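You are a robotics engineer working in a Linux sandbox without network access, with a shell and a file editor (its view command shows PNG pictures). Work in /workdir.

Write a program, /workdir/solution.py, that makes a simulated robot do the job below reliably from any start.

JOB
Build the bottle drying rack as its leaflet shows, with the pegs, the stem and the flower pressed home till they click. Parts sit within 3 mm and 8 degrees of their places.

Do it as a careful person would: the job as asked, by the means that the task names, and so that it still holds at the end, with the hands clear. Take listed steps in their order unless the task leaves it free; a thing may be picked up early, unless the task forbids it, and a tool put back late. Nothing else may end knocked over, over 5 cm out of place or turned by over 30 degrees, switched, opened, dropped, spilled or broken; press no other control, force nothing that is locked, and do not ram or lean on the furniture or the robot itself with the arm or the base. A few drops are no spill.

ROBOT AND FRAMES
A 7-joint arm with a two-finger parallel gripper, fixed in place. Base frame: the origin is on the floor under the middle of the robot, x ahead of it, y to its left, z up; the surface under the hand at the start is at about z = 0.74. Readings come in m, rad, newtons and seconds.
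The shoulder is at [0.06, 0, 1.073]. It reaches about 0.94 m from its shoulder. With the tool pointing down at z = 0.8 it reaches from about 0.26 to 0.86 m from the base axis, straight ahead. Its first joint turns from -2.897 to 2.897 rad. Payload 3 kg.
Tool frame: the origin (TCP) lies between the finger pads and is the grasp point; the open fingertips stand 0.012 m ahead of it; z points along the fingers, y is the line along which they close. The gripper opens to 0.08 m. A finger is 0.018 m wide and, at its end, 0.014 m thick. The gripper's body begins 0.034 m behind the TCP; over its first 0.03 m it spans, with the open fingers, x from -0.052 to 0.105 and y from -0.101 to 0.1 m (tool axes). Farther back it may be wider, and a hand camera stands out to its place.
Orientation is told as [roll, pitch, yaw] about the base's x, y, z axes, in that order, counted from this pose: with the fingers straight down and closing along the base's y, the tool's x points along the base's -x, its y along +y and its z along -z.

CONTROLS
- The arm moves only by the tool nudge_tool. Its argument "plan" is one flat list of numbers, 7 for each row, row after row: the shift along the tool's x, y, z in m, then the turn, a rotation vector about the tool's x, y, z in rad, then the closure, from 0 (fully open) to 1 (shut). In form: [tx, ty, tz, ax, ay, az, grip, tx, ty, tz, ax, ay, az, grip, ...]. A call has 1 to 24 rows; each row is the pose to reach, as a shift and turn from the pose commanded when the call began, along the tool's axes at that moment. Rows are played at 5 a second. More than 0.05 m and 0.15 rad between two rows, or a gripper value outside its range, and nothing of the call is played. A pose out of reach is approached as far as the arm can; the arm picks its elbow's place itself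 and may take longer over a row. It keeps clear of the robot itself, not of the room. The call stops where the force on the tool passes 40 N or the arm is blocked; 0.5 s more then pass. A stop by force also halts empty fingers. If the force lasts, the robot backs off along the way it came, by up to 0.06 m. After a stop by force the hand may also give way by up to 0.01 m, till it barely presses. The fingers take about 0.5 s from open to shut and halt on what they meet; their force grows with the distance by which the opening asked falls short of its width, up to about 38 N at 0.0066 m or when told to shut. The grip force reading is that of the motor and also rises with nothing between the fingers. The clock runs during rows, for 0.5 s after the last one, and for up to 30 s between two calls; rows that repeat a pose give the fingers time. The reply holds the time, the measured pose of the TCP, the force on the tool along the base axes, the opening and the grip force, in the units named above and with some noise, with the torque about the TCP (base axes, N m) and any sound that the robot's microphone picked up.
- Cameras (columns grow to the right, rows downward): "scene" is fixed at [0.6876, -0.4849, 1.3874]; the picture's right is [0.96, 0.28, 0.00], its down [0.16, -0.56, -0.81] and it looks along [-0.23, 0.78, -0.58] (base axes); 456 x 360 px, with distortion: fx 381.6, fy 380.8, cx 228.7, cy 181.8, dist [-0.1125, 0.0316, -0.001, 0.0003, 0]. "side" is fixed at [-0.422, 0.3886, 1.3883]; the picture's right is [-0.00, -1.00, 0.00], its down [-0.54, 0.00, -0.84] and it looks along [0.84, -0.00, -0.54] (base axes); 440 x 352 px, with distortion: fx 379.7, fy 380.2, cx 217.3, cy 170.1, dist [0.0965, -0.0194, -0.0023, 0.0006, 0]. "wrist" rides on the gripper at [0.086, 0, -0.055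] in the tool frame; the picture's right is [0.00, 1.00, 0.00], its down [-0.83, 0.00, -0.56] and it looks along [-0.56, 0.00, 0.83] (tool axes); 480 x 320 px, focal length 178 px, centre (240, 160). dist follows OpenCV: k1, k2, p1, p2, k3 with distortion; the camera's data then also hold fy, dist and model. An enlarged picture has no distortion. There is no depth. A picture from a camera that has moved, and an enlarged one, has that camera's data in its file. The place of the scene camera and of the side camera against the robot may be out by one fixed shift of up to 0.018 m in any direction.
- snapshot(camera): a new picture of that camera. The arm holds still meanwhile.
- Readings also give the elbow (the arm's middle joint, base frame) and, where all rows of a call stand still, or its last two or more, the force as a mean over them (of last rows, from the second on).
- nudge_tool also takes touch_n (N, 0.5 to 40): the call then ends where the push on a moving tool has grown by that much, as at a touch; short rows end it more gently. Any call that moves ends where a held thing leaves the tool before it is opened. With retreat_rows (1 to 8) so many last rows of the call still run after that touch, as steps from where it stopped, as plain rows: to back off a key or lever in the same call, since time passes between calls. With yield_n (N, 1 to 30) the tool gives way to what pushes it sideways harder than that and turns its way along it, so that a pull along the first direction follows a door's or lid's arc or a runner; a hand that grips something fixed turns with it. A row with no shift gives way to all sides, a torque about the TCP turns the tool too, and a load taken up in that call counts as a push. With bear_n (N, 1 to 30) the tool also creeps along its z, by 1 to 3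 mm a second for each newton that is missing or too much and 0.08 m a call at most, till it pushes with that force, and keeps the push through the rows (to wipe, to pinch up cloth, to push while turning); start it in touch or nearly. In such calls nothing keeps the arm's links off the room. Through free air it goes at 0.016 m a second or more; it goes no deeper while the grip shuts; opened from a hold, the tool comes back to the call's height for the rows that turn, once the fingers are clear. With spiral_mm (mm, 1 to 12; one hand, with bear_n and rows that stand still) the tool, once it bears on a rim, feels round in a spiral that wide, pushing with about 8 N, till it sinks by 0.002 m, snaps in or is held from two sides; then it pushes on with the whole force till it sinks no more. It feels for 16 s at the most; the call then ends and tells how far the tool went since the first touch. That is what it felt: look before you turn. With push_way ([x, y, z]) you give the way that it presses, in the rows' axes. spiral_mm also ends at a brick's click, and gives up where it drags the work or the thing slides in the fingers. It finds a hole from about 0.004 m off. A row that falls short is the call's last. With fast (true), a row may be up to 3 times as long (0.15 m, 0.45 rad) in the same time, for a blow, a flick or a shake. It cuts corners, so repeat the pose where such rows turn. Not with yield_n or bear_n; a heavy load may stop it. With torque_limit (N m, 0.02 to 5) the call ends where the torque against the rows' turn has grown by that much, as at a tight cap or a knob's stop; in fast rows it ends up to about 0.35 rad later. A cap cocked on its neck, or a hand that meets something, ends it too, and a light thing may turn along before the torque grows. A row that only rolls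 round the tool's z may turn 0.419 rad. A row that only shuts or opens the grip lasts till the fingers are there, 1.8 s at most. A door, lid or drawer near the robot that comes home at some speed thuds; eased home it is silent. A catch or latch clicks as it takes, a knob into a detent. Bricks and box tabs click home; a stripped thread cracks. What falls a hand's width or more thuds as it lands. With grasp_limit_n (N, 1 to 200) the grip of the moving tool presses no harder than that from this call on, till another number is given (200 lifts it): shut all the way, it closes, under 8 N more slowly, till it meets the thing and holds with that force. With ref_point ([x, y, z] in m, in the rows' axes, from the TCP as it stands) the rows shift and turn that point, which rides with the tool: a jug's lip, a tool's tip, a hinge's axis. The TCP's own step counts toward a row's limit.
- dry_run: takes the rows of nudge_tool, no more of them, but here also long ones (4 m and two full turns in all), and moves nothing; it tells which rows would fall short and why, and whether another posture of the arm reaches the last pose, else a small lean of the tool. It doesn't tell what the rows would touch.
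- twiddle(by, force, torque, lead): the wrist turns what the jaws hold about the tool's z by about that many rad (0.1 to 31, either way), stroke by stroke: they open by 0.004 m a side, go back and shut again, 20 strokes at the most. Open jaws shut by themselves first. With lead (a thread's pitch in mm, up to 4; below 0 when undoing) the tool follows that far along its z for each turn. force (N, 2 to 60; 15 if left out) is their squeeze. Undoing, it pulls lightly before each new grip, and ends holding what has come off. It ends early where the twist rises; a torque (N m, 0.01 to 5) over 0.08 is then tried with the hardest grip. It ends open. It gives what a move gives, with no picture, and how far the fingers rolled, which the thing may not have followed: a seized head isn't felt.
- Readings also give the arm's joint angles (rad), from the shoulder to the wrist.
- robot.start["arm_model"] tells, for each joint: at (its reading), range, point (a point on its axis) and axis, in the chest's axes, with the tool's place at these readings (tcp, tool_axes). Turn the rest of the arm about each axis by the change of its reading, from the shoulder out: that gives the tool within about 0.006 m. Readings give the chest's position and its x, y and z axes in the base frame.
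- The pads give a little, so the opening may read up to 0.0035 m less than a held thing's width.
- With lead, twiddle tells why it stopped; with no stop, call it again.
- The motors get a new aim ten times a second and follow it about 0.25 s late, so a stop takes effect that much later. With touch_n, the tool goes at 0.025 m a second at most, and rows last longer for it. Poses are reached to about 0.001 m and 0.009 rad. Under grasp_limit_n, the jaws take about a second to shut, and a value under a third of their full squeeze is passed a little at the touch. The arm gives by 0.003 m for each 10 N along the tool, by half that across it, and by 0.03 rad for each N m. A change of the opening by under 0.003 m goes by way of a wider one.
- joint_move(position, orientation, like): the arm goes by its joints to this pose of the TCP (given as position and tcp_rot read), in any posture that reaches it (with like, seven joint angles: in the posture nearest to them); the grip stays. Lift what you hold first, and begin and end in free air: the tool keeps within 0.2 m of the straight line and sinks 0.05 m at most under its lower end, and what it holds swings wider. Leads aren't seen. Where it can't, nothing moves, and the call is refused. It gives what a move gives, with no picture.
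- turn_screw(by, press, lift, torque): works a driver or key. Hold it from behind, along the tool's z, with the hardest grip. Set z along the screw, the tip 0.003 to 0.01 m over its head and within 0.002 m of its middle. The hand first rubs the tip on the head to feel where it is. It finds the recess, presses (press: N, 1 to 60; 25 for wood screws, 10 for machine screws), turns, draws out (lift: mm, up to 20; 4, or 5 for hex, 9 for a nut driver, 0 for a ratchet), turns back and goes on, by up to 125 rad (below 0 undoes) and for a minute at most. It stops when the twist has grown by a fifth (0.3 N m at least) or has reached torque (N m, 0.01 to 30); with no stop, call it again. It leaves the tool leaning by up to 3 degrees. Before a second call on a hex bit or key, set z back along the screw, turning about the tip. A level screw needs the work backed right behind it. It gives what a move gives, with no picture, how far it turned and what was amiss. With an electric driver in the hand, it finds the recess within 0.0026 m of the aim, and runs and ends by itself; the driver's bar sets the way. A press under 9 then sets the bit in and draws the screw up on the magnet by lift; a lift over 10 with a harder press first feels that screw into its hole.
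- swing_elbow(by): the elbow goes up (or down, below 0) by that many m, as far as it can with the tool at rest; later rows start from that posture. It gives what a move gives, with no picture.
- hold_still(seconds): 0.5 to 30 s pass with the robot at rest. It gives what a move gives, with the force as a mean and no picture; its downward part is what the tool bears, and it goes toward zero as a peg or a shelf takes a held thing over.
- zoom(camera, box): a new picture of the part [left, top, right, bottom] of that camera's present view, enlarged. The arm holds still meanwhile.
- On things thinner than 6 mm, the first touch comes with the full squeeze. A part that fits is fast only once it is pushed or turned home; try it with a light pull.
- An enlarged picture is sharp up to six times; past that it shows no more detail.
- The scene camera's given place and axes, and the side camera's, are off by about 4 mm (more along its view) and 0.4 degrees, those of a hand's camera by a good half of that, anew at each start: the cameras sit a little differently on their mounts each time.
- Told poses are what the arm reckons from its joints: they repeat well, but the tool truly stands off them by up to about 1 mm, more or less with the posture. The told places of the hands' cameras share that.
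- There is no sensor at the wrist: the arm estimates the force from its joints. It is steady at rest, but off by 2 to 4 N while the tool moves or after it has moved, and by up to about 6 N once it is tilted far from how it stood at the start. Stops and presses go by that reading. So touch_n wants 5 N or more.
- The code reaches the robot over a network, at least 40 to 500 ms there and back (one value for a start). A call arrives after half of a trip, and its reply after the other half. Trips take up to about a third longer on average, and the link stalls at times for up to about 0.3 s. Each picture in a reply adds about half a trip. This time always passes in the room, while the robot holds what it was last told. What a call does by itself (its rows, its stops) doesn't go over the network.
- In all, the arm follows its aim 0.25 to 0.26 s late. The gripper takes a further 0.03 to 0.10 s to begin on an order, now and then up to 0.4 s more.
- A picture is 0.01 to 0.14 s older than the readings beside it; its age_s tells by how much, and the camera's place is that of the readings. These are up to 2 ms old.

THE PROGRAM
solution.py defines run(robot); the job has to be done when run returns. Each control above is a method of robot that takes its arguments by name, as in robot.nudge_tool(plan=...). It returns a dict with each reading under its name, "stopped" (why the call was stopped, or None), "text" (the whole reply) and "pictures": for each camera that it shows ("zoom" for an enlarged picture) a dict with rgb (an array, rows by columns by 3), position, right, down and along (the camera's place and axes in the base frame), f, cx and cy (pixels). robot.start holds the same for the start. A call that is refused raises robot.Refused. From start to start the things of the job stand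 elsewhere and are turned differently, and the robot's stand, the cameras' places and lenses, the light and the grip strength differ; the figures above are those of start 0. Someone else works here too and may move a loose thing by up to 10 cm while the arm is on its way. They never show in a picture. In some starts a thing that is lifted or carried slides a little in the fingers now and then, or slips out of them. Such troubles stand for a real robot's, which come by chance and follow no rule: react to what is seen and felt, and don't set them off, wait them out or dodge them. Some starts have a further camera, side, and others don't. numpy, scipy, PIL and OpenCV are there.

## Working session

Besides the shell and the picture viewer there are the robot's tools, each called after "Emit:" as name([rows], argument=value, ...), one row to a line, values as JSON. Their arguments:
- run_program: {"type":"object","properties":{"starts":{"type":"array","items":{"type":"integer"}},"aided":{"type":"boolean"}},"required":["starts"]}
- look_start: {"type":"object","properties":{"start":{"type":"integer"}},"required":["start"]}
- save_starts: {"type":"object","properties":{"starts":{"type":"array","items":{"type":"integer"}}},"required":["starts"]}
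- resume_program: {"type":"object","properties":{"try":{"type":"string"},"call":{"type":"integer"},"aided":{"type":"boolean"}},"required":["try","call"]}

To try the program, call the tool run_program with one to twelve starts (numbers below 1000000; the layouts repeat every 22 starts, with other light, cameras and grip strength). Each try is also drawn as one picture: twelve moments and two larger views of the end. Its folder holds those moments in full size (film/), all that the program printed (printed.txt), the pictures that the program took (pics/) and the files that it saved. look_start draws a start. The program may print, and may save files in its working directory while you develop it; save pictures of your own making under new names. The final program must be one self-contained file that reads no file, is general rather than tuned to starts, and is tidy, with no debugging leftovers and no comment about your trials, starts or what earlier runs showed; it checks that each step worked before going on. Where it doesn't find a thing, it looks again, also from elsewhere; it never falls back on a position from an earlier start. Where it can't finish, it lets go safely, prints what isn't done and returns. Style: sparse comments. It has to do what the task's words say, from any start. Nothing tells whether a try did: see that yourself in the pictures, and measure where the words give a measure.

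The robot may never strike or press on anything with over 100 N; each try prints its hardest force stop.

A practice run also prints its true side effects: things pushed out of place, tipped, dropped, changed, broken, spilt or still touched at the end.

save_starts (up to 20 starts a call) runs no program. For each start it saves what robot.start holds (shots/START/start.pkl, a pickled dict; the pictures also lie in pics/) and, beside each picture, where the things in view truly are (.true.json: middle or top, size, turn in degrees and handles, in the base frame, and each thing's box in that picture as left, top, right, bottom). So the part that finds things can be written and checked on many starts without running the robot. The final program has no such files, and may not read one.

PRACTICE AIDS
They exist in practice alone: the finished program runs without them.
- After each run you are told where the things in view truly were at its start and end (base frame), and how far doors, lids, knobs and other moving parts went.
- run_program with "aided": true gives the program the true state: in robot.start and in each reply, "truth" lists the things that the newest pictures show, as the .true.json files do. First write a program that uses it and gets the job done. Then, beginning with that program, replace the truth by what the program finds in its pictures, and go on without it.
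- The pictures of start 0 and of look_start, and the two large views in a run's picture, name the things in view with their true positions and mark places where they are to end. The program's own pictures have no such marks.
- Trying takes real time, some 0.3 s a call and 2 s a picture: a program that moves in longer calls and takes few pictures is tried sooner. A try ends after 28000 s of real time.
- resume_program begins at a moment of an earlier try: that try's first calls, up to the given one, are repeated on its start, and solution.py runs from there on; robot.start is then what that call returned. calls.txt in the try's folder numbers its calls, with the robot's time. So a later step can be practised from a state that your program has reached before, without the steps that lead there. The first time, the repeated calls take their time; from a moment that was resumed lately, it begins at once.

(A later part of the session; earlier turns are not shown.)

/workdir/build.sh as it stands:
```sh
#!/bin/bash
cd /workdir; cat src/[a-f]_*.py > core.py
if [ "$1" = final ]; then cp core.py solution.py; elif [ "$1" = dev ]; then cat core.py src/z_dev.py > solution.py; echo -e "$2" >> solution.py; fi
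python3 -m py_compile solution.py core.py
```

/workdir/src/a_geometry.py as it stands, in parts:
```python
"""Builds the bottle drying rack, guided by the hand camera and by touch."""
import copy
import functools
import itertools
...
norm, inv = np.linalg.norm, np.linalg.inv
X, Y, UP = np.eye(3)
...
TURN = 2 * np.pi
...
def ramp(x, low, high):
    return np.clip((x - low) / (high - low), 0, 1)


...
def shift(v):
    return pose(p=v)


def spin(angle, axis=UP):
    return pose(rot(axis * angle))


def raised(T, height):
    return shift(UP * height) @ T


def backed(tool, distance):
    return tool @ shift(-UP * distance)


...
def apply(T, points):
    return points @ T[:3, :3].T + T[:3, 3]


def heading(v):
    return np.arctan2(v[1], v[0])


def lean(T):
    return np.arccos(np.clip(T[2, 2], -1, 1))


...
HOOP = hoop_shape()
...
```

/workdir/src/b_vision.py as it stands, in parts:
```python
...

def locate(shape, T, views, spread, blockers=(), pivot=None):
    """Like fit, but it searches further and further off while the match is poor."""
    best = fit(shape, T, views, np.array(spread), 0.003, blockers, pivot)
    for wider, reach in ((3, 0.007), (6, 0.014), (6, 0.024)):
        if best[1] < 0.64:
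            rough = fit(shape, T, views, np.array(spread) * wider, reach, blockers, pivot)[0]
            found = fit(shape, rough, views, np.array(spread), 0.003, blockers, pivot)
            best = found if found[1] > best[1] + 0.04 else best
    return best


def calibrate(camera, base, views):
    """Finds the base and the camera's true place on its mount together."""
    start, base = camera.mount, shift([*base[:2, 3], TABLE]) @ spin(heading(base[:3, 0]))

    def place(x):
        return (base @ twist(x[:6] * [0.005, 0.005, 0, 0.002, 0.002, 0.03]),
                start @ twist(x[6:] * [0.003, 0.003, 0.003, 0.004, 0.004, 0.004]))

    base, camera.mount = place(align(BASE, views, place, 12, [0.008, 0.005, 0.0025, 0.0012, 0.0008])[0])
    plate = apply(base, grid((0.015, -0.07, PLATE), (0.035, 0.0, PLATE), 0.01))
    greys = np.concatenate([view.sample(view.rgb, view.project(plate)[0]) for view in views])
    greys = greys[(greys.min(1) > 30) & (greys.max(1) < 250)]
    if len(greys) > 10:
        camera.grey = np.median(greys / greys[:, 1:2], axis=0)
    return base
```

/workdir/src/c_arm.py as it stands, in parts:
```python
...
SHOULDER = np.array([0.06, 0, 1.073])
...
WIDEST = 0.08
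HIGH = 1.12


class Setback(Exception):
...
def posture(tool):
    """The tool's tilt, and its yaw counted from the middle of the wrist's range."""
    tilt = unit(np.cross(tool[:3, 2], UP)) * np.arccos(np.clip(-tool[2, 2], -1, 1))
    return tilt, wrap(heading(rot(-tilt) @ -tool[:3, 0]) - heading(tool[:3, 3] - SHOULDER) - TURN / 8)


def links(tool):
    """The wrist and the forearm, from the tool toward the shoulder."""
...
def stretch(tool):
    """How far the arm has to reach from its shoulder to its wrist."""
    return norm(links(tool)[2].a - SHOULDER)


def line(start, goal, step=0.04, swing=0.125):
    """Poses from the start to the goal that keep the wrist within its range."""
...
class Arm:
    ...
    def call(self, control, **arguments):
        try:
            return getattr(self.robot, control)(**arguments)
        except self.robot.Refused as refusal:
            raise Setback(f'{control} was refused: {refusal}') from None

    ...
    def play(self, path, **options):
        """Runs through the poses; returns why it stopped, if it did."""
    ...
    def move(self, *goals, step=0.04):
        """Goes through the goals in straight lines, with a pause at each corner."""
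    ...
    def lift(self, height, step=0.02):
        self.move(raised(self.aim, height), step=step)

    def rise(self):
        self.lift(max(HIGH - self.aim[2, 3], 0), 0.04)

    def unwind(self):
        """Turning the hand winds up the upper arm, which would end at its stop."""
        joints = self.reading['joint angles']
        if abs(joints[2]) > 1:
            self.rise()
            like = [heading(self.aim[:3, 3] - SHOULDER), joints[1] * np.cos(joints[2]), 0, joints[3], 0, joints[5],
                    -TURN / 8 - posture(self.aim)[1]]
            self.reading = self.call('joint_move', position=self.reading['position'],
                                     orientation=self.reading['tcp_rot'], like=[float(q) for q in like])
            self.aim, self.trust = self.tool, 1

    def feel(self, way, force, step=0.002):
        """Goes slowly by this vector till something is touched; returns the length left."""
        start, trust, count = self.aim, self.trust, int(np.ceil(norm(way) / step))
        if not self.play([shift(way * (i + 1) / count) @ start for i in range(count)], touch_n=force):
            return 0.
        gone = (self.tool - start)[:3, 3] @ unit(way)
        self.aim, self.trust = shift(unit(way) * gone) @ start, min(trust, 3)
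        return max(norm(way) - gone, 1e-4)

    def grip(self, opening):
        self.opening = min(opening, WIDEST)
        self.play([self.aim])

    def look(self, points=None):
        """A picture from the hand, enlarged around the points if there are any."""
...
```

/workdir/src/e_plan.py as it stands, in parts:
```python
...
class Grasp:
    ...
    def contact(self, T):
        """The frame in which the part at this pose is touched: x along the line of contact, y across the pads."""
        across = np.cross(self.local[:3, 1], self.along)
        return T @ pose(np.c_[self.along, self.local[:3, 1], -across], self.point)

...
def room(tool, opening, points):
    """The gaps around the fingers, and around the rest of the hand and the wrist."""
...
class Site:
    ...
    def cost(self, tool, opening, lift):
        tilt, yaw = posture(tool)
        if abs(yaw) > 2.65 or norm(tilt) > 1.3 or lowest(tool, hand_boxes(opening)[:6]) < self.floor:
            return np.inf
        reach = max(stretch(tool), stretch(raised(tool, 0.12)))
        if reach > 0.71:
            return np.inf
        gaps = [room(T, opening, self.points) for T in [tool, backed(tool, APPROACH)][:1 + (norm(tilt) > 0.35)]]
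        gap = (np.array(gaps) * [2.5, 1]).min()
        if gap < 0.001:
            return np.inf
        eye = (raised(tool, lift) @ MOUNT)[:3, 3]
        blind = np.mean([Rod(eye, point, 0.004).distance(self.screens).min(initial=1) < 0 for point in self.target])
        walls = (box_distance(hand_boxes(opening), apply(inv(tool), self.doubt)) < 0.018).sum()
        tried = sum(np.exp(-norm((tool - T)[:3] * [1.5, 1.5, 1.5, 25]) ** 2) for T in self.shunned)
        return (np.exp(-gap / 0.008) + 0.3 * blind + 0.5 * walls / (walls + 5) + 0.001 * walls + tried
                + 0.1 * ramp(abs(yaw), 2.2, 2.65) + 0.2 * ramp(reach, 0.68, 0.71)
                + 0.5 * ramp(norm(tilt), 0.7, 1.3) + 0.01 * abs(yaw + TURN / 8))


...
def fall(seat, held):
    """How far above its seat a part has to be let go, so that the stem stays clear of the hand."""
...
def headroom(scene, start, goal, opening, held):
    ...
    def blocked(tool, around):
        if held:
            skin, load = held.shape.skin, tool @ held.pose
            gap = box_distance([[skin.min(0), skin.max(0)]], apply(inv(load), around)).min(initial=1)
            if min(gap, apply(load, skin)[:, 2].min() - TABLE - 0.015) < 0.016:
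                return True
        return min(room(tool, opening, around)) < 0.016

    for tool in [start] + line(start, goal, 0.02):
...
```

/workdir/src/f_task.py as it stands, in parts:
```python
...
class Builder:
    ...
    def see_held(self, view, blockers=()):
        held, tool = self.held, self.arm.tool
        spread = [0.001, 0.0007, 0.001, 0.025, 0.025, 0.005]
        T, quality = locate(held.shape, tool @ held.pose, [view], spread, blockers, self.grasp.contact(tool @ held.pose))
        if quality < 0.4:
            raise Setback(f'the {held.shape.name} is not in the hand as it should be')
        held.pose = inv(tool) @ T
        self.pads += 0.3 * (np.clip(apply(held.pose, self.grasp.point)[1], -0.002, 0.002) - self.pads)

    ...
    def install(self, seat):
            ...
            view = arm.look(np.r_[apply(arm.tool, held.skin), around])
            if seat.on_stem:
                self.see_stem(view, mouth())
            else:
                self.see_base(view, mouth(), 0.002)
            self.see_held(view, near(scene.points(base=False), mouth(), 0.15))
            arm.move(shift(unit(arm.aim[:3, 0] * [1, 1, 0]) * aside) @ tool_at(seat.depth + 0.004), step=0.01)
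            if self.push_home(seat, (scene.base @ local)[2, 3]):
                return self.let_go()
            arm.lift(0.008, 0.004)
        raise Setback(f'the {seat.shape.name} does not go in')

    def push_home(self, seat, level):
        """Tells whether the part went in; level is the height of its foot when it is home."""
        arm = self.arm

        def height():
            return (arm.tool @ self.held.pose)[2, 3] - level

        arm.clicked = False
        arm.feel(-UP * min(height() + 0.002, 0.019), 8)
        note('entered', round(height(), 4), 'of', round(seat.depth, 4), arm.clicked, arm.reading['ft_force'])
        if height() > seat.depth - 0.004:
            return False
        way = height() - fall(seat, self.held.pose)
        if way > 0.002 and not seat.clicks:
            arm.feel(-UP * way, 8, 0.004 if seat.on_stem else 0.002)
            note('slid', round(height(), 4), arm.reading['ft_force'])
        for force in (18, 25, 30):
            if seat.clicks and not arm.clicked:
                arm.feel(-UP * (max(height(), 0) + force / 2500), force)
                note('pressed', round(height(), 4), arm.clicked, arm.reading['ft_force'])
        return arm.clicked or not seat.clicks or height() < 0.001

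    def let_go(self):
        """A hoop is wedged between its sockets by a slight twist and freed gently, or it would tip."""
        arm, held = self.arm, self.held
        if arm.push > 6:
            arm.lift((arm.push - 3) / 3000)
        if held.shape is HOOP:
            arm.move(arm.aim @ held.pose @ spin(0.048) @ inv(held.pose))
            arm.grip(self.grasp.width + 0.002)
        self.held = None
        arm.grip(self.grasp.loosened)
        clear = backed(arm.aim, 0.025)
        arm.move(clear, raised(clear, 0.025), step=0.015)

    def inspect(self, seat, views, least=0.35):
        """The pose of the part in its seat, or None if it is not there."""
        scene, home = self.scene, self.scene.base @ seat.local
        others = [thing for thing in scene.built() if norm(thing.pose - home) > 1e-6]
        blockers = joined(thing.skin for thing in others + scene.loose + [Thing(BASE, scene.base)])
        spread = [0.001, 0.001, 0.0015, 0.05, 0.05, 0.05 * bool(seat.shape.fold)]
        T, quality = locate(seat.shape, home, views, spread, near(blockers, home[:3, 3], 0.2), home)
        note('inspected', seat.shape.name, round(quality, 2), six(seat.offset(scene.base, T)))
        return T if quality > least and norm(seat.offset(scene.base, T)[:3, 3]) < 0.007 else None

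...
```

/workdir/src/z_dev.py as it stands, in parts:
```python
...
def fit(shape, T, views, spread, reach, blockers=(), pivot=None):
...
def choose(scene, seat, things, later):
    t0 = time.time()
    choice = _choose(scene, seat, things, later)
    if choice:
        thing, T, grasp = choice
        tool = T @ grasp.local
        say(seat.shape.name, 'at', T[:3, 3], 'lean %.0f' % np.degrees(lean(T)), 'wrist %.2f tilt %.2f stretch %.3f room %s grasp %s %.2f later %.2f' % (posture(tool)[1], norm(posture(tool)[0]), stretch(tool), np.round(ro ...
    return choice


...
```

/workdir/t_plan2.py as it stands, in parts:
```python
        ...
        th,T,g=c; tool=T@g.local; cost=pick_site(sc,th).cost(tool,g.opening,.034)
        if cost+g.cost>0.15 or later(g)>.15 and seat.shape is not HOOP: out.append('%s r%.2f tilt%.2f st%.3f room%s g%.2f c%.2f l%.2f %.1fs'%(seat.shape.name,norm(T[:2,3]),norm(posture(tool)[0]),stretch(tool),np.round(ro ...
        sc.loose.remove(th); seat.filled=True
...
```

```bash
cd /workdir && python3 - <<'E'
p='src/b_vision.py'; s=open(p).read()
a=s.index('def locate('); b=s.index('def calibrate(')
s=s[:a]+'''def locate(shape, T, views, spread, blockers=(), pivot=None, free=1):
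    """Like fit, but while the match is poor it searches further and further off along the free axes."""
    spread = np.array(spread)
    best = fit(shape, T, views, spread, 0.003, blockers, pivot)
    for wider, reach in ((2, 0.007), (5, 0.014), (5, 0.024)):
        if best[1] < 0.6:
            rough = fit(shape, T, views, spread * (1 + wider * np.array(free)), reach, blockers, pivot)[0]
            found = fit(shape, rough, views, spread, 0.003, blockers, pivot)
            best = found if found[1] > best[1] + 0.09 else best
    return best


'''+s[b:]
open(p,'w').write(s)

p='src/c_arm.py'; s=open(p).read()
a=s.index('    def unwind'); b=s.index('    def feel(')
s=s[:a]+'''    def unwind(self):
        """Turning the hand winds up the upper arm, which would end at its stop."""
        if abs(self.reading['joint angles'][2]) > 1.1:
            self.rise()
        joints = self.reading['joint angles']
        if abs(joints[2]) > 1.1:
            like = [heading(self.aim[:3, 3] - SHOULDER), joints[1] * np.cos(joints[2]), 0, joints[3], 0, joints[5],
                    -TURN / 8 - posture(self.aim)[1]]
            with contextlib.suppress(Setback):
                self.reading = self.call('joint_move', position=self.reading['position'],
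                                         orientation=self.reading['tcp_rot'], like=[float(q) for q in like])
                self.aim, self.trust = self.tool, 1

'''+s[b:]
s=s.replace('''    """How far the arm has to reach from its shoulder to its wrist."""
    return norm(links(tool)[2].a - SHOULDER)''','''    """The way from the shoulder to the wrist."""
    return links(tool)[2].a - SHOULDER''')
s=s.replace("HIGH = 1.12\n","HIGH = 1.12\nNEAREST, FARTHEST = 0.21, 0.71\n")
open(p,'w').write(s)

p='src/a_geometry.py'; s=open(p).read()
s=s.replace("import copy\n","import contextlib\nimport copy\n")
open(p,'w').write(s)

p='src/e_plan.py'; s=open(p).read()
s=s.replace('''        reach = max(stretch(tool), stretch(raised(tool, 0.12)))
        if reach > 0.71:
''','''        reach, fold = max(norm(stretch(T)) for T in (tool, raised(tool, 0.12))), norm(stretch(tool)[:2])
        if reach > FARTHEST or fold < NEAREST:
''')
s=s.replace('''0.2 * ramp(reach, 0.68, 0.71)
''','''0.2 * ramp(max(reach - FARTHEST, NEAREST - fold), -0.03, 0)
''')
s=s.replace('''        return min(room(tool, opening, around)) < 0.016
''','''        return min(room(tool, opening, around)) < 0.016 or norm(stretch(tool)) < NEAREST
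''')
open(p,'w').write(s)

p='src/f_task.py'; s=open(p).read()
s=s.replace('''        spread = [0.001, 0.0007, 0.001, 0.025, 0.025, 0.005]
        T, quality = locate(held.shape, tool @ held.pose, [view], spread, blockers, self.grasp.contact(tool @ held.pose))
''','''        T, quality = locate(held.shape, tool @ held.pose, [view], [0.001, 0.0007, 0.001, 0.025, 0.025, 0.005],
                            blockers, self.grasp.contact(tool @ held.pose), free=[1, 0, 1, 1, 1, 0])
''')
s=s.replace("return self.let_go()\n            arm.lift(0.008","return self.release(seat)\n            arm.lift(0.008")
a=s.index('    def let_go'); b=s.index('    def inspect')
s=s[:a]+'''    def release(self, seat):
        arm = self.arm
        if arm.push > 6:
            arm.lift((arm.push - 3) / 3000)
        if seat.shape is HOOP and self.grasp.along is Y:
            self.wedge(seat)
        elif seat.shape is HOOP:
            foot = self.scene.base @ seat.local
            arm.move(foot @ spin(-0.04, Y) @ inv(foot) @ arm.aim)
        self.let_go()

    def wedge(self, seat):
        """A hoop tips in its sockets unless it is twisted against their walls, which the loosened fingers do softly."""
        arm, home = self.arm, self.scene.base @ seat.local
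        upright, self.held = arm.aim, None
        for _ in range(5):
            arm.grip(self.grasp.width + 0.002)
            arm.play(line(arm.aim, home @ spin(0.165) @ inv(home) @ upright))
            arm.opening = self.grasp.loosened
            arm.play(line(arm.aim, upright) + [upright])
            T = self.inspect(seat, [arm.look(apply(home, HOOP.skin))])
            if T is None or lean(inv(home) @ T) < 0.036:
                return
            upright = shift(-home[:3, 0] * 0.0004 * np.sign(T[:3, 2] @ home[:3, 0])) @ upright
            arm.move(upright)

    def let_go(self):
        arm, self.held = self.arm, None
        if arm.opening < self.grasp.loosened:
            arm.grip(self.grasp.loosened)
        clear = backed(arm.aim, 0.025)
        arm.move(clear, raised(clear, 0.025), step=0.015)

'''+s[b:]
s=s.replace('''does not go in')
        self.let_go()
''','''does not go in')
        self.release(seat)
''')
s=s.replace('''        way = height() - fall(seat, self.held.pose)
        if way > 0.002 and not seat.clicks:
            arm.feel(-UP * way, 8, 0.004 if seat.on_stem else 0.002)
''','''        way = height() - fall(seat, self.held.pose)
        if way > 0.001 and not seat.clicks:
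            arm.feel(-UP * (way + 0.001), 10, 0.004 if seat.on_stem else 0.002)
''')
open(p,'w').write(s)
p='src/z_dev.py'; s=open(p).read()
s=s.replace("stretch(tool), np.round","norm(stretch(tool)), np.round")
open(p,'w').write(s)
E
sed -i 's/,stretch(tool),/,norm(stretch(tool)),/' t_plan2.py; ./build.sh dev "" && (python3 t_plan2.py 0 1 2 3 4 5 > /tmp/p0.txt 2>&1 & python3 t_plan2.py 6 7 8 9 10 11 > /tmp/p1.txt 2>&1; wait; cat /tmp/p0.txt /tmp/p1.txt | cut -c1-110)
```

```text
0
   pot r0.80 tilt0.02 st0.660 room[0.016 0.016] g0.00 c0.16 l0.02 0.6s
   short peg r0.70 tilt0.01 st0.550 room[0.053 0.013] g0.00 c0.21 l0.05 0.4s
   narrow ring r0.86 tilt0.43 st0.705 room[1.    0.045] g0.15 c0.20 l0.00 0.1s
1
   pot r0.74 tilt0.01 st0.611 room[0.044 0.021] g0.00 c0.41 l0.02 0.9s
   short peg r0.59 tilt0.15 st0.435 room[0.048 0.012] g0.03 c0.22 l0.05 0.5s
   narrow ring r0.64 tilt0.42 st0.544 room[0.068 0.021] g0.15 c0.09 l0.00 0.1s
2
   pot r0.85 tilt0.67 st0.674 room[0.071 0.002] g0.45 c0.86 l0.01 2.8s
   short peg r0.68 tilt0.01 st0.605 room[0.048 0.021] g0.00 c0.26 l0.06 0.5s
3
   short peg r0.59 tilt0.01 st0.448 room[0.051 0.014] g0.00 c0.18 l0.05 0.3s
   wide ring r0.83 tilt0.48 st0.709 room[0.054 0.011] g0.24 c0.46 l0.00 0.1s
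  missing flower
4
   pot r0.86 tilt0.28 st0.688 room[0.073 0.021] g0.08 c0.15 l0.00 0.5s
   short peg r0.68 tilt0.02 st0.547 room[0.051 0.016] g0.00 c0.15 l0.06 0.8s
   short peg r0.68 tilt0.01 st0.557 room[0.044 0.019] g0.00 c0.18 l0.05 0.4s
   flower NONE
5
   sleeve r0.86 tilt0.66 st0.692 room[0.074 0.016] g0.35 c0.24 l0.00 0.9s
6
   pot r0.74 tilt0.15 st0.610 room[0.04  0.026] g0.13 c0.05 l0.00 0.9s
7
   pot NONE
   short peg r0.68 tilt0.01 st0.537 room[0.045 0.022] g0.00 c0.15 l0.06 0.4s
   wide ring r0.85 tilt0.41 st0.674 room[0.048 0.013] g0.15 c0.20 l0.00 0.1s
   flower r0.90 tilt0.78 st0.707 room[1.    0.007] g0.67 c0.76 l0.30 0.4s
8
   short peg r0.67 tilt0.01 st0.529 room[0.048 0.022] g0.00 c0.27 l0.05 0.5s
9
   short peg r0.69 tilt0.01 st0.545 room[0.051 0.016] g0.00 c0.16 l0.05 0.8s
   short peg r0.66 tilt0.15 st0.488 room[0.05  0.011] g0.03 c0.26 l0.05 0.5s
10
11
   short peg r0.56 tilt0.03 st0.431 room[0.052 0.013] g0.00 c0.21 l0.06 0.4s
   flower r0.76 tilt0.17 st0.664 room[1.    0.042] g0.03 c0.01 l0.15 0.2s
```

Emit:
run_program(starts=[22,23,25,26,27,28,30,31], aided=true)

```text
start 22: the program ran to its end; ended at 620 s after 399 calls; force stops 0; side effects: none; picture: runs/020_start22/film.png
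truly, at the start (base frame, m): drying rack base middle [0.496, 0.293, 0.756], turned 32.0 degrees; plate hoop middle [0.124, 0.552, 0.782], turned -45.0 degrees; plate hoop middle [0.155, 0.52, 0.782], turned -45.0 degrees; plate hoop middle [0.187, 0.489, 0.782], turned -45.0 degrees; plate hoop middle [0.219, 0.457, 0.782], turned -45.0 degrees; plate hoop middle [0.251, 0.425, 0.782], turned -45.0 degrees; wide branch ring middle [0.418, 0.692, 0.757], turned 147.0 degrees; narrow branch ring middle [0.311, 0.809, 0.757], turned -140.0 degrees; spacer sleeve middle [0.408, 0.454, 0.76], turned 73.0 degrees; spoon pot middle [0.795, 0.102, 0.784], turned -21.0 degrees; short bottle peg middle [0.582, 0.08, 0.788], turned -45.0 degrees; short bottle peg middle [0.695, -0.033, 0.788], turned -45.0 degrees; short bottle peg middle [0.709, 0.094, 0.788], turned -45.0 degrees; tall bottle peg middle [0.639, 0.023, 0.811], turned -45.0 degrees; tall bottle peg middle [0.653, 0.151, 0.811], turned -45.0 degrees; tall bottle peg middle [0.766, 0.037, 0.811], turned -45.0 degrees
truly, at the end (base frame, m): drying rack base middle [0.496, 0.294, 0.756], turned 32.0 degrees; plate hoop middle [0.407, 0.181, 0.797], turned 33.0 degrees; plate hoop middle [0.432, 0.197, 0.797], turned -147.0 degrees; plate hoop middle [0.458, 0.213, 0.797], turned 33.0 degrees; plate hoop middle [0.483, 0.229, 0.797], turned -147.0 degrees; plate hoop middle [0.509, 0.245, 0.797], turned 33.0 degrees; wide branch ring middle [0.379, 0.281, 0.862], turned 122.0 degrees; narrow branch ring middle [0.379, 0.282, 0.928], turned 32.0 degrees; spacer sleeve middle [0.379, 0.282, 0.891], turned 150.0 degrees; spoon pot middle [0.454, 0.331, 0.799], turned -50.0 degrees; short bottle peg middle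 [0.585, 0.273, 0.803], turned 122.0 degrees; short bottle peg middle [0.516, 0.383, 0.803], turned 46.0 degrees; short bottle peg middle [0.55, 0.328, 0.803], turned -148.0 degrees; tall bottle peg middle [0.605, 0.363, 0.826], turned -74.0 degrees; tall bottle peg middle [0.64, 0.308, 0.826], turned -74.0 degrees; tall bottle peg middle [0.571, 0.418, 0.826], turned -74.0 degrees
#399 built
#399 calls 400 real 1208 s sim 620.2 {'nudge_tool': 1029, 'snapshot': 63, 'zoom': 73}

start 23: the program ran to its end; ended at 802 s after 431 calls; force stops 0; side effects: dr flower is still touched; picture: runs/020_start23/film.png
truly, at the start (base frame, m): drying rack base middle [0.547, -0.004, 0.756], turned -94.0 degrees; plate hoop middle [0.422, 0.431, 0.782], turned -92.0 degrees; plate hoop middle [0.42, 0.387, 0.782], turned -92.0 degrees; plate hoop middle [0.418, 0.342, 0.782], turned -92.0 degrees; plate hoop middle [0.416, 0.297, 0.782], turned -92.0 degrees; plate hoop middle [0.414, 0.252, 0.782], turned -92.0 degrees; wide branch ring middle [0.561, 0.429, 0.761], turned 132.0 degrees; narrow branch ring middle [0.591, 0.234, 0.761], turned -90.0 degrees; spacer sleeve middle [0.738, 0.349, 0.76], turned 16.0 degrees; spoon pot middle [0.598, -0.438, 0.784], turned -104.0 degrees; short bottle peg middle [0.418, -0.255, 0.788], turned -90.0 degrees; short bottle peg middle [0.418, -0.415, 0.788], turned -90.0 degrees; short bottle peg middle [0.518, -0.335, 0.788], turned -90.0 degrees; tall bottle peg middle [0.418, -0.335, 0.811], turned -90.0 degrees; tall bottle peg middle [0.518, -0.255, 0.811], turned -90.0 degrees; tall bottle peg middle [0.518, -0.415, 0.811], turned -90.0 degrees
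truly, at the end (base frame, m): drying rack base middle [0.548, -0.003, 0.756], turned -94.0 degrees; plate hoop middle [0.51, 0.133, 0.797], turned -94.0 degrees; plate hoop middle [0.508, 0.101, 0.797], turned -94.0 degrees; plate hoop middle [0.506, 0.074, 0.797], turned -93.0 degrees; plate hoop middle [0.504, 0.045, 0.797], turned -93.0 degrees; plate hoop middle [0.502, 0.014, 0.797], turned -93.0 degrees; wide branch ring middle [0.608, 0.098, 0.862], turned 89.0 degrees; narrow branch ring middle [0.607, 0.098, 0.928], turned 176.0 degrees; spacer sleeve middle [0.607, 0.098, 0.891], turned 0.0 degrees; spoon pot middle [0.604, 0.007, 0.799], turned -47.0 degrees; short bottle peg middle [0.479, -0.064, 0.803], turned 12.0 degrees; short bottle peg middle [0.609, -0.073, 0.803], turned 101.0 degrees; short bottle peg middle [0.544, -0.068, 0.803], turned -123.0 degrees; tall bottle peg middle [0.539, -0.133, 0.826], turned -78.0 degrees; tall bottle peg middle [0.474, -0.129, 0.826], turned -94.0 degrees; tall bottle peg middle [0.604, -0.138, 0.826], turned -78.0 degrees
#308 stem: the stem does not go in
#392 flower: stopped in row 20: the held thing left the tool; the commanded pose is now the measured one
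#431 ENOUGH time
#431 calls 432 real 1569 s sim 802.1 {'nudge_tool': 1310, 'snapshot': 96, 'zoom': 104}

start 25: the program ran to its end; ended at 580 s after 366 calls; force stops 0; side effects: none; picture: runs/020_start25/film.png
truly, at the start (base frame, m): drying rack base middle [0.405, 0.391, 0.756], turned -45.0 degrees; plate hoop middle [0.018, 0.588, 0.782], turned -45.0 degrees; plate hoop middle [0.049, 0.556, 0.782], turned -45.0 degrees; plate hoop middle [0.081, 0.524, 0.782], turned -45.0 degrees; plate hoop middle [0.113, 0.492, 0.782], turned -45.0 degrees; plate hoop middle [0.145, 0.46, 0.782], turned -45.0 degrees; wide branch ring middle [0.158, 0.817, 0.758], turned 47.0 degrees; narrow branch ring middle [0.226, 0.681, 0.761], turned 67.0 degrees; spacer sleeve middle [0.159, 0.547, 0.764], turned 125.0 degrees; spoon pot middle [0.719, 0.21, 0.784], turned 28.0 degrees; short bottle peg middle [0.486, 0.118, 0.788], turned -48.0 degrees; short bottle peg middle [0.592, -0.002, 0.788], turned -48.0 degrees; short bottle peg middle [0.614, 0.124, 0.788], turned -48.0 degrees; tall bottle peg middle [0.539, 0.058, 0.811], turned -48.0 degrees; tall bottle peg middle [0.561, 0.184, 0.811], turned -48.0 degrees; tall bottle peg middle [0.667, 0.064, 0.811], turned -48.0 degrees
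truly, at the end (base frame, m): drying rack base middle [0.405, 0.391, 0.756], turned -45.0 degrees; plate hoop middle [0.276, 0.453, 0.797], turned -44.0 degrees; plate hoop middle [0.297, 0.432, 0.797], turned -44.0 degrees; plate hoop middle [0.318, 0.41, 0.797], turned -44.0 degrees; plate hoop middle [0.339, 0.389, 0.797], turned -44.0 degrees; plate hoop middle [0.361, 0.367, 0.797], turned -44.0 degrees; wide branch ring middle [0.368, 0.502, 0.862], turned -45.0 degrees; narrow branch ring middle [0.367, 0.502, 0.928], turned 45.0 degrees; spacer sleeve middle [0.368, 0.503, 0.891], turned 96.0 degrees; spoon pot middle [0.434, 0.44, 0.799], turned 59.0 degrees; short bottle peg middle [0.405, 0.299, 0.803], turned 58.0 degrees; short bottle peg middle [0.498, 0.391, 0.803], turned -33.0 degrees; short bottle peg middle [0.451, 0.345, 0.803], turned -78.0 degrees; tall bottle peg middle [0.497, 0.299, 0.826], turned -47.0 degrees; tall bottle peg middle [0.451, 0.253, 0.826], turned -47.0 degrees; tall bottle peg middle [0.543, 0.345, 0.826], turned -33.0 degrees
#366 built
#366 calls 367 real 1141 s sim 579.9 {'nudge_tool': 955, 'snapshot': 67, 'zoom': 73}

start 26: the program ran to its end; ended at 766 s after 421 calls; force stops 0; side effects: none; picture: runs/020_start26/film.png
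truly, at the start (base frame, m): drying rack base middle [0.508, -0.161, 0.756], turned -86.0 degrees; plate hoop middle [0.371, 0.285, 0.782], turned -90.0 degrees; plate hoop middle [0.371, 0.24, 0.782], turned -90.0 degrees; plate hoop middle [0.371, 0.195, 0.782], turned -90.0 degrees; plate hoop middle [0.371, 0.15, 0.782], turned -90.0 degrees; plate hoop middle [0.37, 0.105, 0.782], turned -90.0 degrees; wide branch ring middle [0.697, 0.185, 0.757], turned 0.0 degrees; narrow branch ring middle [0.333, -0.167, 0.757], turned -3.0 degrees; spacer sleeve middle [0.513, 0.259, 0.764], turned -134.0 degrees; spoon pot middle [0.704, -0.487, 0.78], turned -110.0 degrees; short bottle peg middle [0.368, -0.405, 0.788], turned -90.0 degrees; short bottle peg middle [0.368, -0.565, 0.788], turned -90.0 degrees; short bottle peg middle [0.468, -0.485, 0.788], turned -90.0 degrees; tall bottle peg middle [0.368, -0.485, 0.811], turned -90.0 degrees; tall bottle peg middle [0.468, -0.405, 0.811], turned -90.0 degrees; tall bottle peg middle [0.468, -0.565, 0.811], turned -90.0 degrees
truly, at the end (base frame, m): drying rack base middle [0.509, -0.161, 0.756], turned -86.0 degrees; plate hoop middle [0.459, -0.149, 0.797], turned -85.0 degrees; plate hoop middle [0.451, -0.03, 0.797], turned -85.0 degrees; plate hoop middle [0.457, -0.12, 0.797], turned -85.0 degrees; plate hoop middle [0.453, -0.059, 0.797], turned -85.0 degrees; plate hoop middle [0.455, -0.09, 0.797], turned -85.0 degrees; wide branch ring middle [0.552, -0.052, 0.862], turned 94.0 degrees; narrow branch ring middle [0.552, -0.052, 0.928], turned 4.0 degrees; spacer sleeve middle [0.553, -0.052, 0.891], turned -172.0 degrees; spoon pot middle [0.563, -0.142, 0.799], turned 137.0 degrees; short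 bottle peg middle [0.449, -0.23, 0.803], turned 7.0 degrees; short bottle peg middle [0.579, -0.221, 0.803], turned 111.0 degrees; short bottle peg middle [0.514, -0.225, 0.803], turned 53.0 degrees; tall bottle peg middle [0.518, -0.291, 0.826], turned -23.0 degrees; tall bottle peg middle [0.584, -0.286, 0.826], turned -158.0 degrees; tall bottle peg middle [0.454, -0.295, 0.826], turned -53.0 degrees
#381 flower: the flower does not go in
#421 built
#421 calls 422 real 1469 s sim 765.4 {'nudge_tool': 1246, 'snapshot': 79, 'zoom': 99}

start 27: the program ran to its end; ended at 577 s after 367 calls; force stops 0; side effects: none; picture: runs/020_start27/film.png
truly, at the start (base frame, m): drying rack base middle [0.431, 0.346, 0.756], turned -51.0 degrees; plate hoop middle [0.053, 0.552, 0.782], turned -45.0 degrees; plate hoop middle [0.085, 0.52, 0.782], turned -45.0 degrees; plate hoop middle [0.117, 0.489, 0.782], turned -45.0 degrees; plate hoop middle [0.148, 0.457, 0.782], turned -45.0 degrees; plate hoop middle [0.18, 0.425, 0.782], turned -45.0 degrees; wide branch ring middle [0.324, 0.685, 0.758], turned 73.0 degrees; narrow branch ring middle [0.276, 0.274, 0.757], turned 40.0 degrees; spacer sleeve middle [0.39, 0.772, 0.76], turned 147.0 degrees; spoon pot middle [0.737, 0.284, 0.78], turned -59.0 degrees; short bottle peg middle [0.511, 0.08, 0.788], turned -45.0 degrees; short bottle peg middle [0.624, -0.033, 0.788], turned -45.0 degrees; short bottle peg middle [0.639, 0.094, 0.788], turned -45.0 degrees; tall bottle peg middle [0.568, 0.023, 0.811], turned -45.0 degrees; tall bottle peg middle [0.582, 0.151, 0.811], turned -45.0 degrees; tall bottle peg middle [0.695, 0.037, 0.811], turned -45.0 degrees
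truly, at the end (base frame, m): drying rack base middle [0.431, 0.346, 0.756], turned -51.0 degrees; plate hoop middle [0.309, 0.421, 0.797], turned 130.0 degrees; plate hoop middle [0.327, 0.398, 0.797], turned 130.0 degrees; plate hoop middle [0.346, 0.375, 0.797], turned -50.0 degrees; plate hoop middle [0.365, 0.351, 0.797], turned -50.0 degrees; plate hoop middle [0.384, 0.327, 0.797], turned -50.0 degrees; wide branch ring middle [0.406, 0.46, 0.862], turned 128.0 degrees; narrow branch ring middle [0.405, 0.46, 0.928], turned 39.0 degrees; spacer sleeve middle [0.405, 0.46, 0.891], turned -3.0 degrees; spoon pot middle [0.464, 0.392, 0.799], turned -104.0 degrees; short bottle peg middle [0.472, 0.296, 0.803], turned 121.0 degrees; short bottle peg middle [0.523, 0.337, 0.803], turned -44.0 degrees; short bottle peg middle [0.421, 0.255, 0.803], turned -46.0 degrees; tall bottle peg middle [0.512, 0.245, 0.826], turned -45.0 degrees; tall bottle peg middle [0.462, 0.205, 0.826], turned -60.0 degrees; tall bottle peg middle [0.563, 0.286, 0.826], turned -45.0 degrees
#367 built
#367 calls 368 real 1120 s sim 576.6 {'nudge_tool': 950, 'snapshot': 59, 'zoom': 68}

start 28: the program ran to its end; ended at 729 s after 429 calls; force stops 0; side effects: none; picture: runs/020_start28/film.png
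truly, at the start (base frame, m): drying rack base middle [0.583, 0.044, 0.756], turned -94.0 degrees; plate hoop middle [0.478, 0.453, 0.782], turned -90.0 degrees; plate hoop middle [0.478, 0.408, 0.782], turned -90.0 degrees; plate hoop middle [0.478, 0.363, 0.782], turned -90.0 degrees; plate hoop middle [0.478, 0.318, 0.782], turned -90.0 degrees; plate hoop middle [0.478, 0.273, 0.782], turned -90.0 degrees; wide branch ring middle [0.672, 0.365, 0.761], turned -16.0 degrees; narrow branch ring middle [0.619, 0.274, 0.761], turned 100.0 degrees; spacer sleeve middle [0.426, 0.515, 0.76], turned 176.0 degrees; spoon pot middle [0.649, -0.358, 0.784], turned -112.0 degrees; short bottle peg middle [0.468, -0.205, 0.788], turned -90.0 degrees; short bottle peg middle [0.468, -0.365, 0.788], turned -90.0 degrees; short bottle peg middle [0.568, -0.285, 0.788], turned -90.0 degrees; tall bottle peg middle [0.468, -0.285, 0.811], turned -90.0 degrees; tall bottle peg middle [0.568, -0.205, 0.811], turned -90.0 degrees; tall bottle peg middle [0.568, -0.365, 0.811], turned -90.0 degrees
truly, at the end (base frame, m): drying rack base middle [0.583, 0.044, 0.756], turned -94.0 degrees; plate hoop middle [0.545, 0.182, 0.797], turned 87.0 degrees; plate hoop middle [0.542, 0.148, 0.797], turned -94.0 degrees; plate hoop middle [0.541, 0.122, 0.797], turned 87.0 degrees; plate hoop middle [0.539, 0.092, 0.797], turned 87.0 degrees; plate hoop middle [0.536, 0.062, 0.797], turned 87.0 degrees; wide branch ring middle [0.642, 0.145, 0.862], turned -94.0 degrees; narrow branch ring middle [0.642, 0.145, 0.928], turned 176.0 degrees; spacer sleeve middle [0.642, 0.145, 0.891], turned 15.0 degrees; spoon pot middle [0.638, 0.054, 0.799], turned -150.0 degrees; short bottle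 peg middle [0.514, -0.017, 0.803], turned 22.0 degrees; short bottle peg middle [0.643, -0.026, 0.803], turned -83.0 degrees; short bottle peg middle [0.579, -0.021, 0.803], turned -129.0 degrees; tall bottle peg middle [0.574, -0.086, 0.826], turned -84.0 degrees; tall bottle peg middle [0.509, -0.081, 0.826], turned -83.0 degrees; tall bottle peg middle [0.639, -0.091, 0.826], turned -84.0 degrees
#389 hoop: the hoop cannot be reached in its seat
#399 hoop: the hoop cannot be reached in its seat
#409 hoop: the hoop cannot be reached in its seat
#419 hoop: the hoop cannot be reached in its seat
#429 ENOUGH the hoop cannot be reached in its seat
#429 calls 430 real 1305 s sim 728.4 {'nudge_tool': 1097, 'snapshot': 62, 'zoom': 92}

start 30: the program ran to its end; ended at 550 s after 364 calls; force stops 0; side effects: none; picture: runs/020_start30/film.png
truly, at the start (base frame, m): drying rack base middle [0.476, 0.391, 0.756], turned -45.0 degrees; plate hoop middle [0.09, 0.591, 0.782], turned -45.0 degrees; plate hoop middle [0.122, 0.559, 0.782], turned -45.0 degrees; plate hoop middle [0.154, 0.528, 0.782], turned -45.0 degrees; plate hoop middle [0.186, 0.496, 0.782], turned -45.0 degrees; plate hoop middle [0.217, 0.464, 0.782], turned -45.0 degrees; wide branch ring middle [0.315, 0.597, 0.761], turned 59.0 degrees; narrow branch ring middle [0.288, 0.323, 0.757], turned -17.0 degrees; spacer sleeve middle [0.281, 0.755, 0.764], turned 91.0 degrees; spoon pot middle [0.791, 0.197, 0.784], turned -104.0 degrees; short bottle peg middle [0.556, 0.112, 0.788], turned -43.0 degrees; short bottle peg middle [0.673, 0.003, 0.788], turned -43.0 degrees; short bottle peg middle [0.683, 0.13, 0.788], turned -43.0 degrees; tall bottle peg middle [0.614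, 0.058, 0.811], turned -43.0 degrees; tall bottle peg middle [0.625, 0.185, 0.811], turned -43.0 degrees; tall bottle peg middle [0.741, 0.075, 0.811], turned -43.0 degrees
truly, at the end (base frame, m): drying rack base middle [0.476, 0.391, 0.756], turned -45.0 degrees; plate hoop middle [0.346, 0.453, 0.797], turned -44.0 degrees; plate hoop middle [0.368, 0.431, 0.797], turned 136.0 degrees; plate hoop middle [0.389, 0.411, 0.797], turned -44.0 degrees; plate hoop middle [0.41, 0.389, 0.797], turned 136.0 degrees; plate hoop middle [0.431, 0.367, 0.797], turned -44.0 degrees; wide branch ring middle [0.438, 0.502, 0.862], turned 45.0 degrees; narrow branch ring middle [0.438, 0.502, 0.928], turned -45.0 degrees; spacer sleeve middle [0.439, 0.502, 0.891], turned 96.0 degrees; spoon pot middle [0.503, 0.44, 0.799], turned 171.0 degrees; short bottle peg middle [0.476, 0.299, 0.803], turned 68.0 degrees; short bottle peg middle [0.568, 0.391, 0.803], turned -37.0 degrees; short bottle peg middle [0.522, 0.345, 0.803], turned -83.0 degrees; tall bottle peg middle [0.568, 0.299, 0.826], turned -38.0 degrees; tall bottle peg middle [0.522, 0.253, 0.826], turned -52.0 degrees; tall bottle peg middle [0.614, 0.345, 0.826], turned -38.0 degrees
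#364 built
#364 calls 365 real 1062 s sim 549.7 {'nudge_tool': 889, 'snapshot': 59, 'zoom': 68}

start 31: the program ran to its end; ended at 688 s after 360 calls; force stops 0; side effects: none; picture: runs/020_start31/film.png
truly, at the start (base frame, m): drying rack base middle [0.471, 0.401, 0.756], turned -46.0 degrees; plate hoop middle [0.088, 0.588, 0.782], turned -45.0 degrees; plate hoop middle [0.12, 0.556, 0.782], turned -45.0 degrees; plate hoop middle [0.152, 0.524, 0.782], turned -45.0 degrees; plate hoop middle [0.184, 0.492, 0.782], turned -45.0 degrees; plate hoop middle [0.216, 0.46, 0.782], turned -45.0 degrees; wide branch ring middle [0.175, 0.628, 0.761], turned -137.0 degrees; narrow branch ring middle [0.247, 0.565, 0.761], turned -173.0 degrees; spacer sleeve middle [0.115, 0.753, 0.76], turned -125.0 degrees; spoon pot middle [0.76, 0.157, 0.784], turned 93.0 degrees; short bottle peg middle [0.55, 0.113, 0.788], turned -47.0 degrees; short bottle peg middle [0.658, -0.005, 0.788], turned -47.0 degrees; short bottle peg middle [0.677, 0.121, 0.788], turned -47.0 degrees; tall bottle peg middle [0.604, 0.054, 0.811], turned -47.0 degrees; tall bottle peg middle [0.623, 0.18, 0.811], turned -47.0 degrees; tall bottle peg middle [0.731, 0.062, 0.811], turned -47.0 degrees
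truly, at the end (base frame, m): drying rack base middle [0.471, 0.401, 0.756], turned -46.0 degrees; plate hoop middle [0.342, 0.465, 0.797], turned -45.0 degrees; plate hoop middle [0.363, 0.443, 0.797], turned -45.0 degrees; plate hoop middle [0.384, 0.422, 0.797], turned -45.0 degrees; plate hoop middle [0.405, 0.4, 0.797], turned -45.0 degrees; plate hoop middle [0.426, 0.378, 0.797], turned -45.0 degrees; wide branch ring middle [0.435, 0.513, 0.862], turned 134.0 degrees; narrow branch ring middle [0.435, 0.512, 0.928], turned 134.0 degrees; spacer sleeve middle [0.435, 0.513, 0.891], turned 178.0 degrees; spoon pot middle [0.499, 0.45, 0.799], turned 37.0 degrees; short bottle peg middle [0.47, 0.31, 0.803], turned 62.0 degrees; short bottle peg middle [0.563, 0.4, 0.803], turned 32.0 degrees; short bottle peg middle [0.516, 0.355, 0.803], turned -73.0 degrees; tall bottle peg middle [0.562, 0.308, 0.826], turned -43.0 degrees; tall bottle peg middle [0.515, 0.263, 0.826], turned -44.0 degrees; tall bottle peg middle [0.609, 0.353, 0.826], turned -43.0 degrees
#360 built
#360 calls 361 real 1221 s sim 686.6 {'nudge_tool': 1012, 'snapshot': 78, 'zoom': 90}
```

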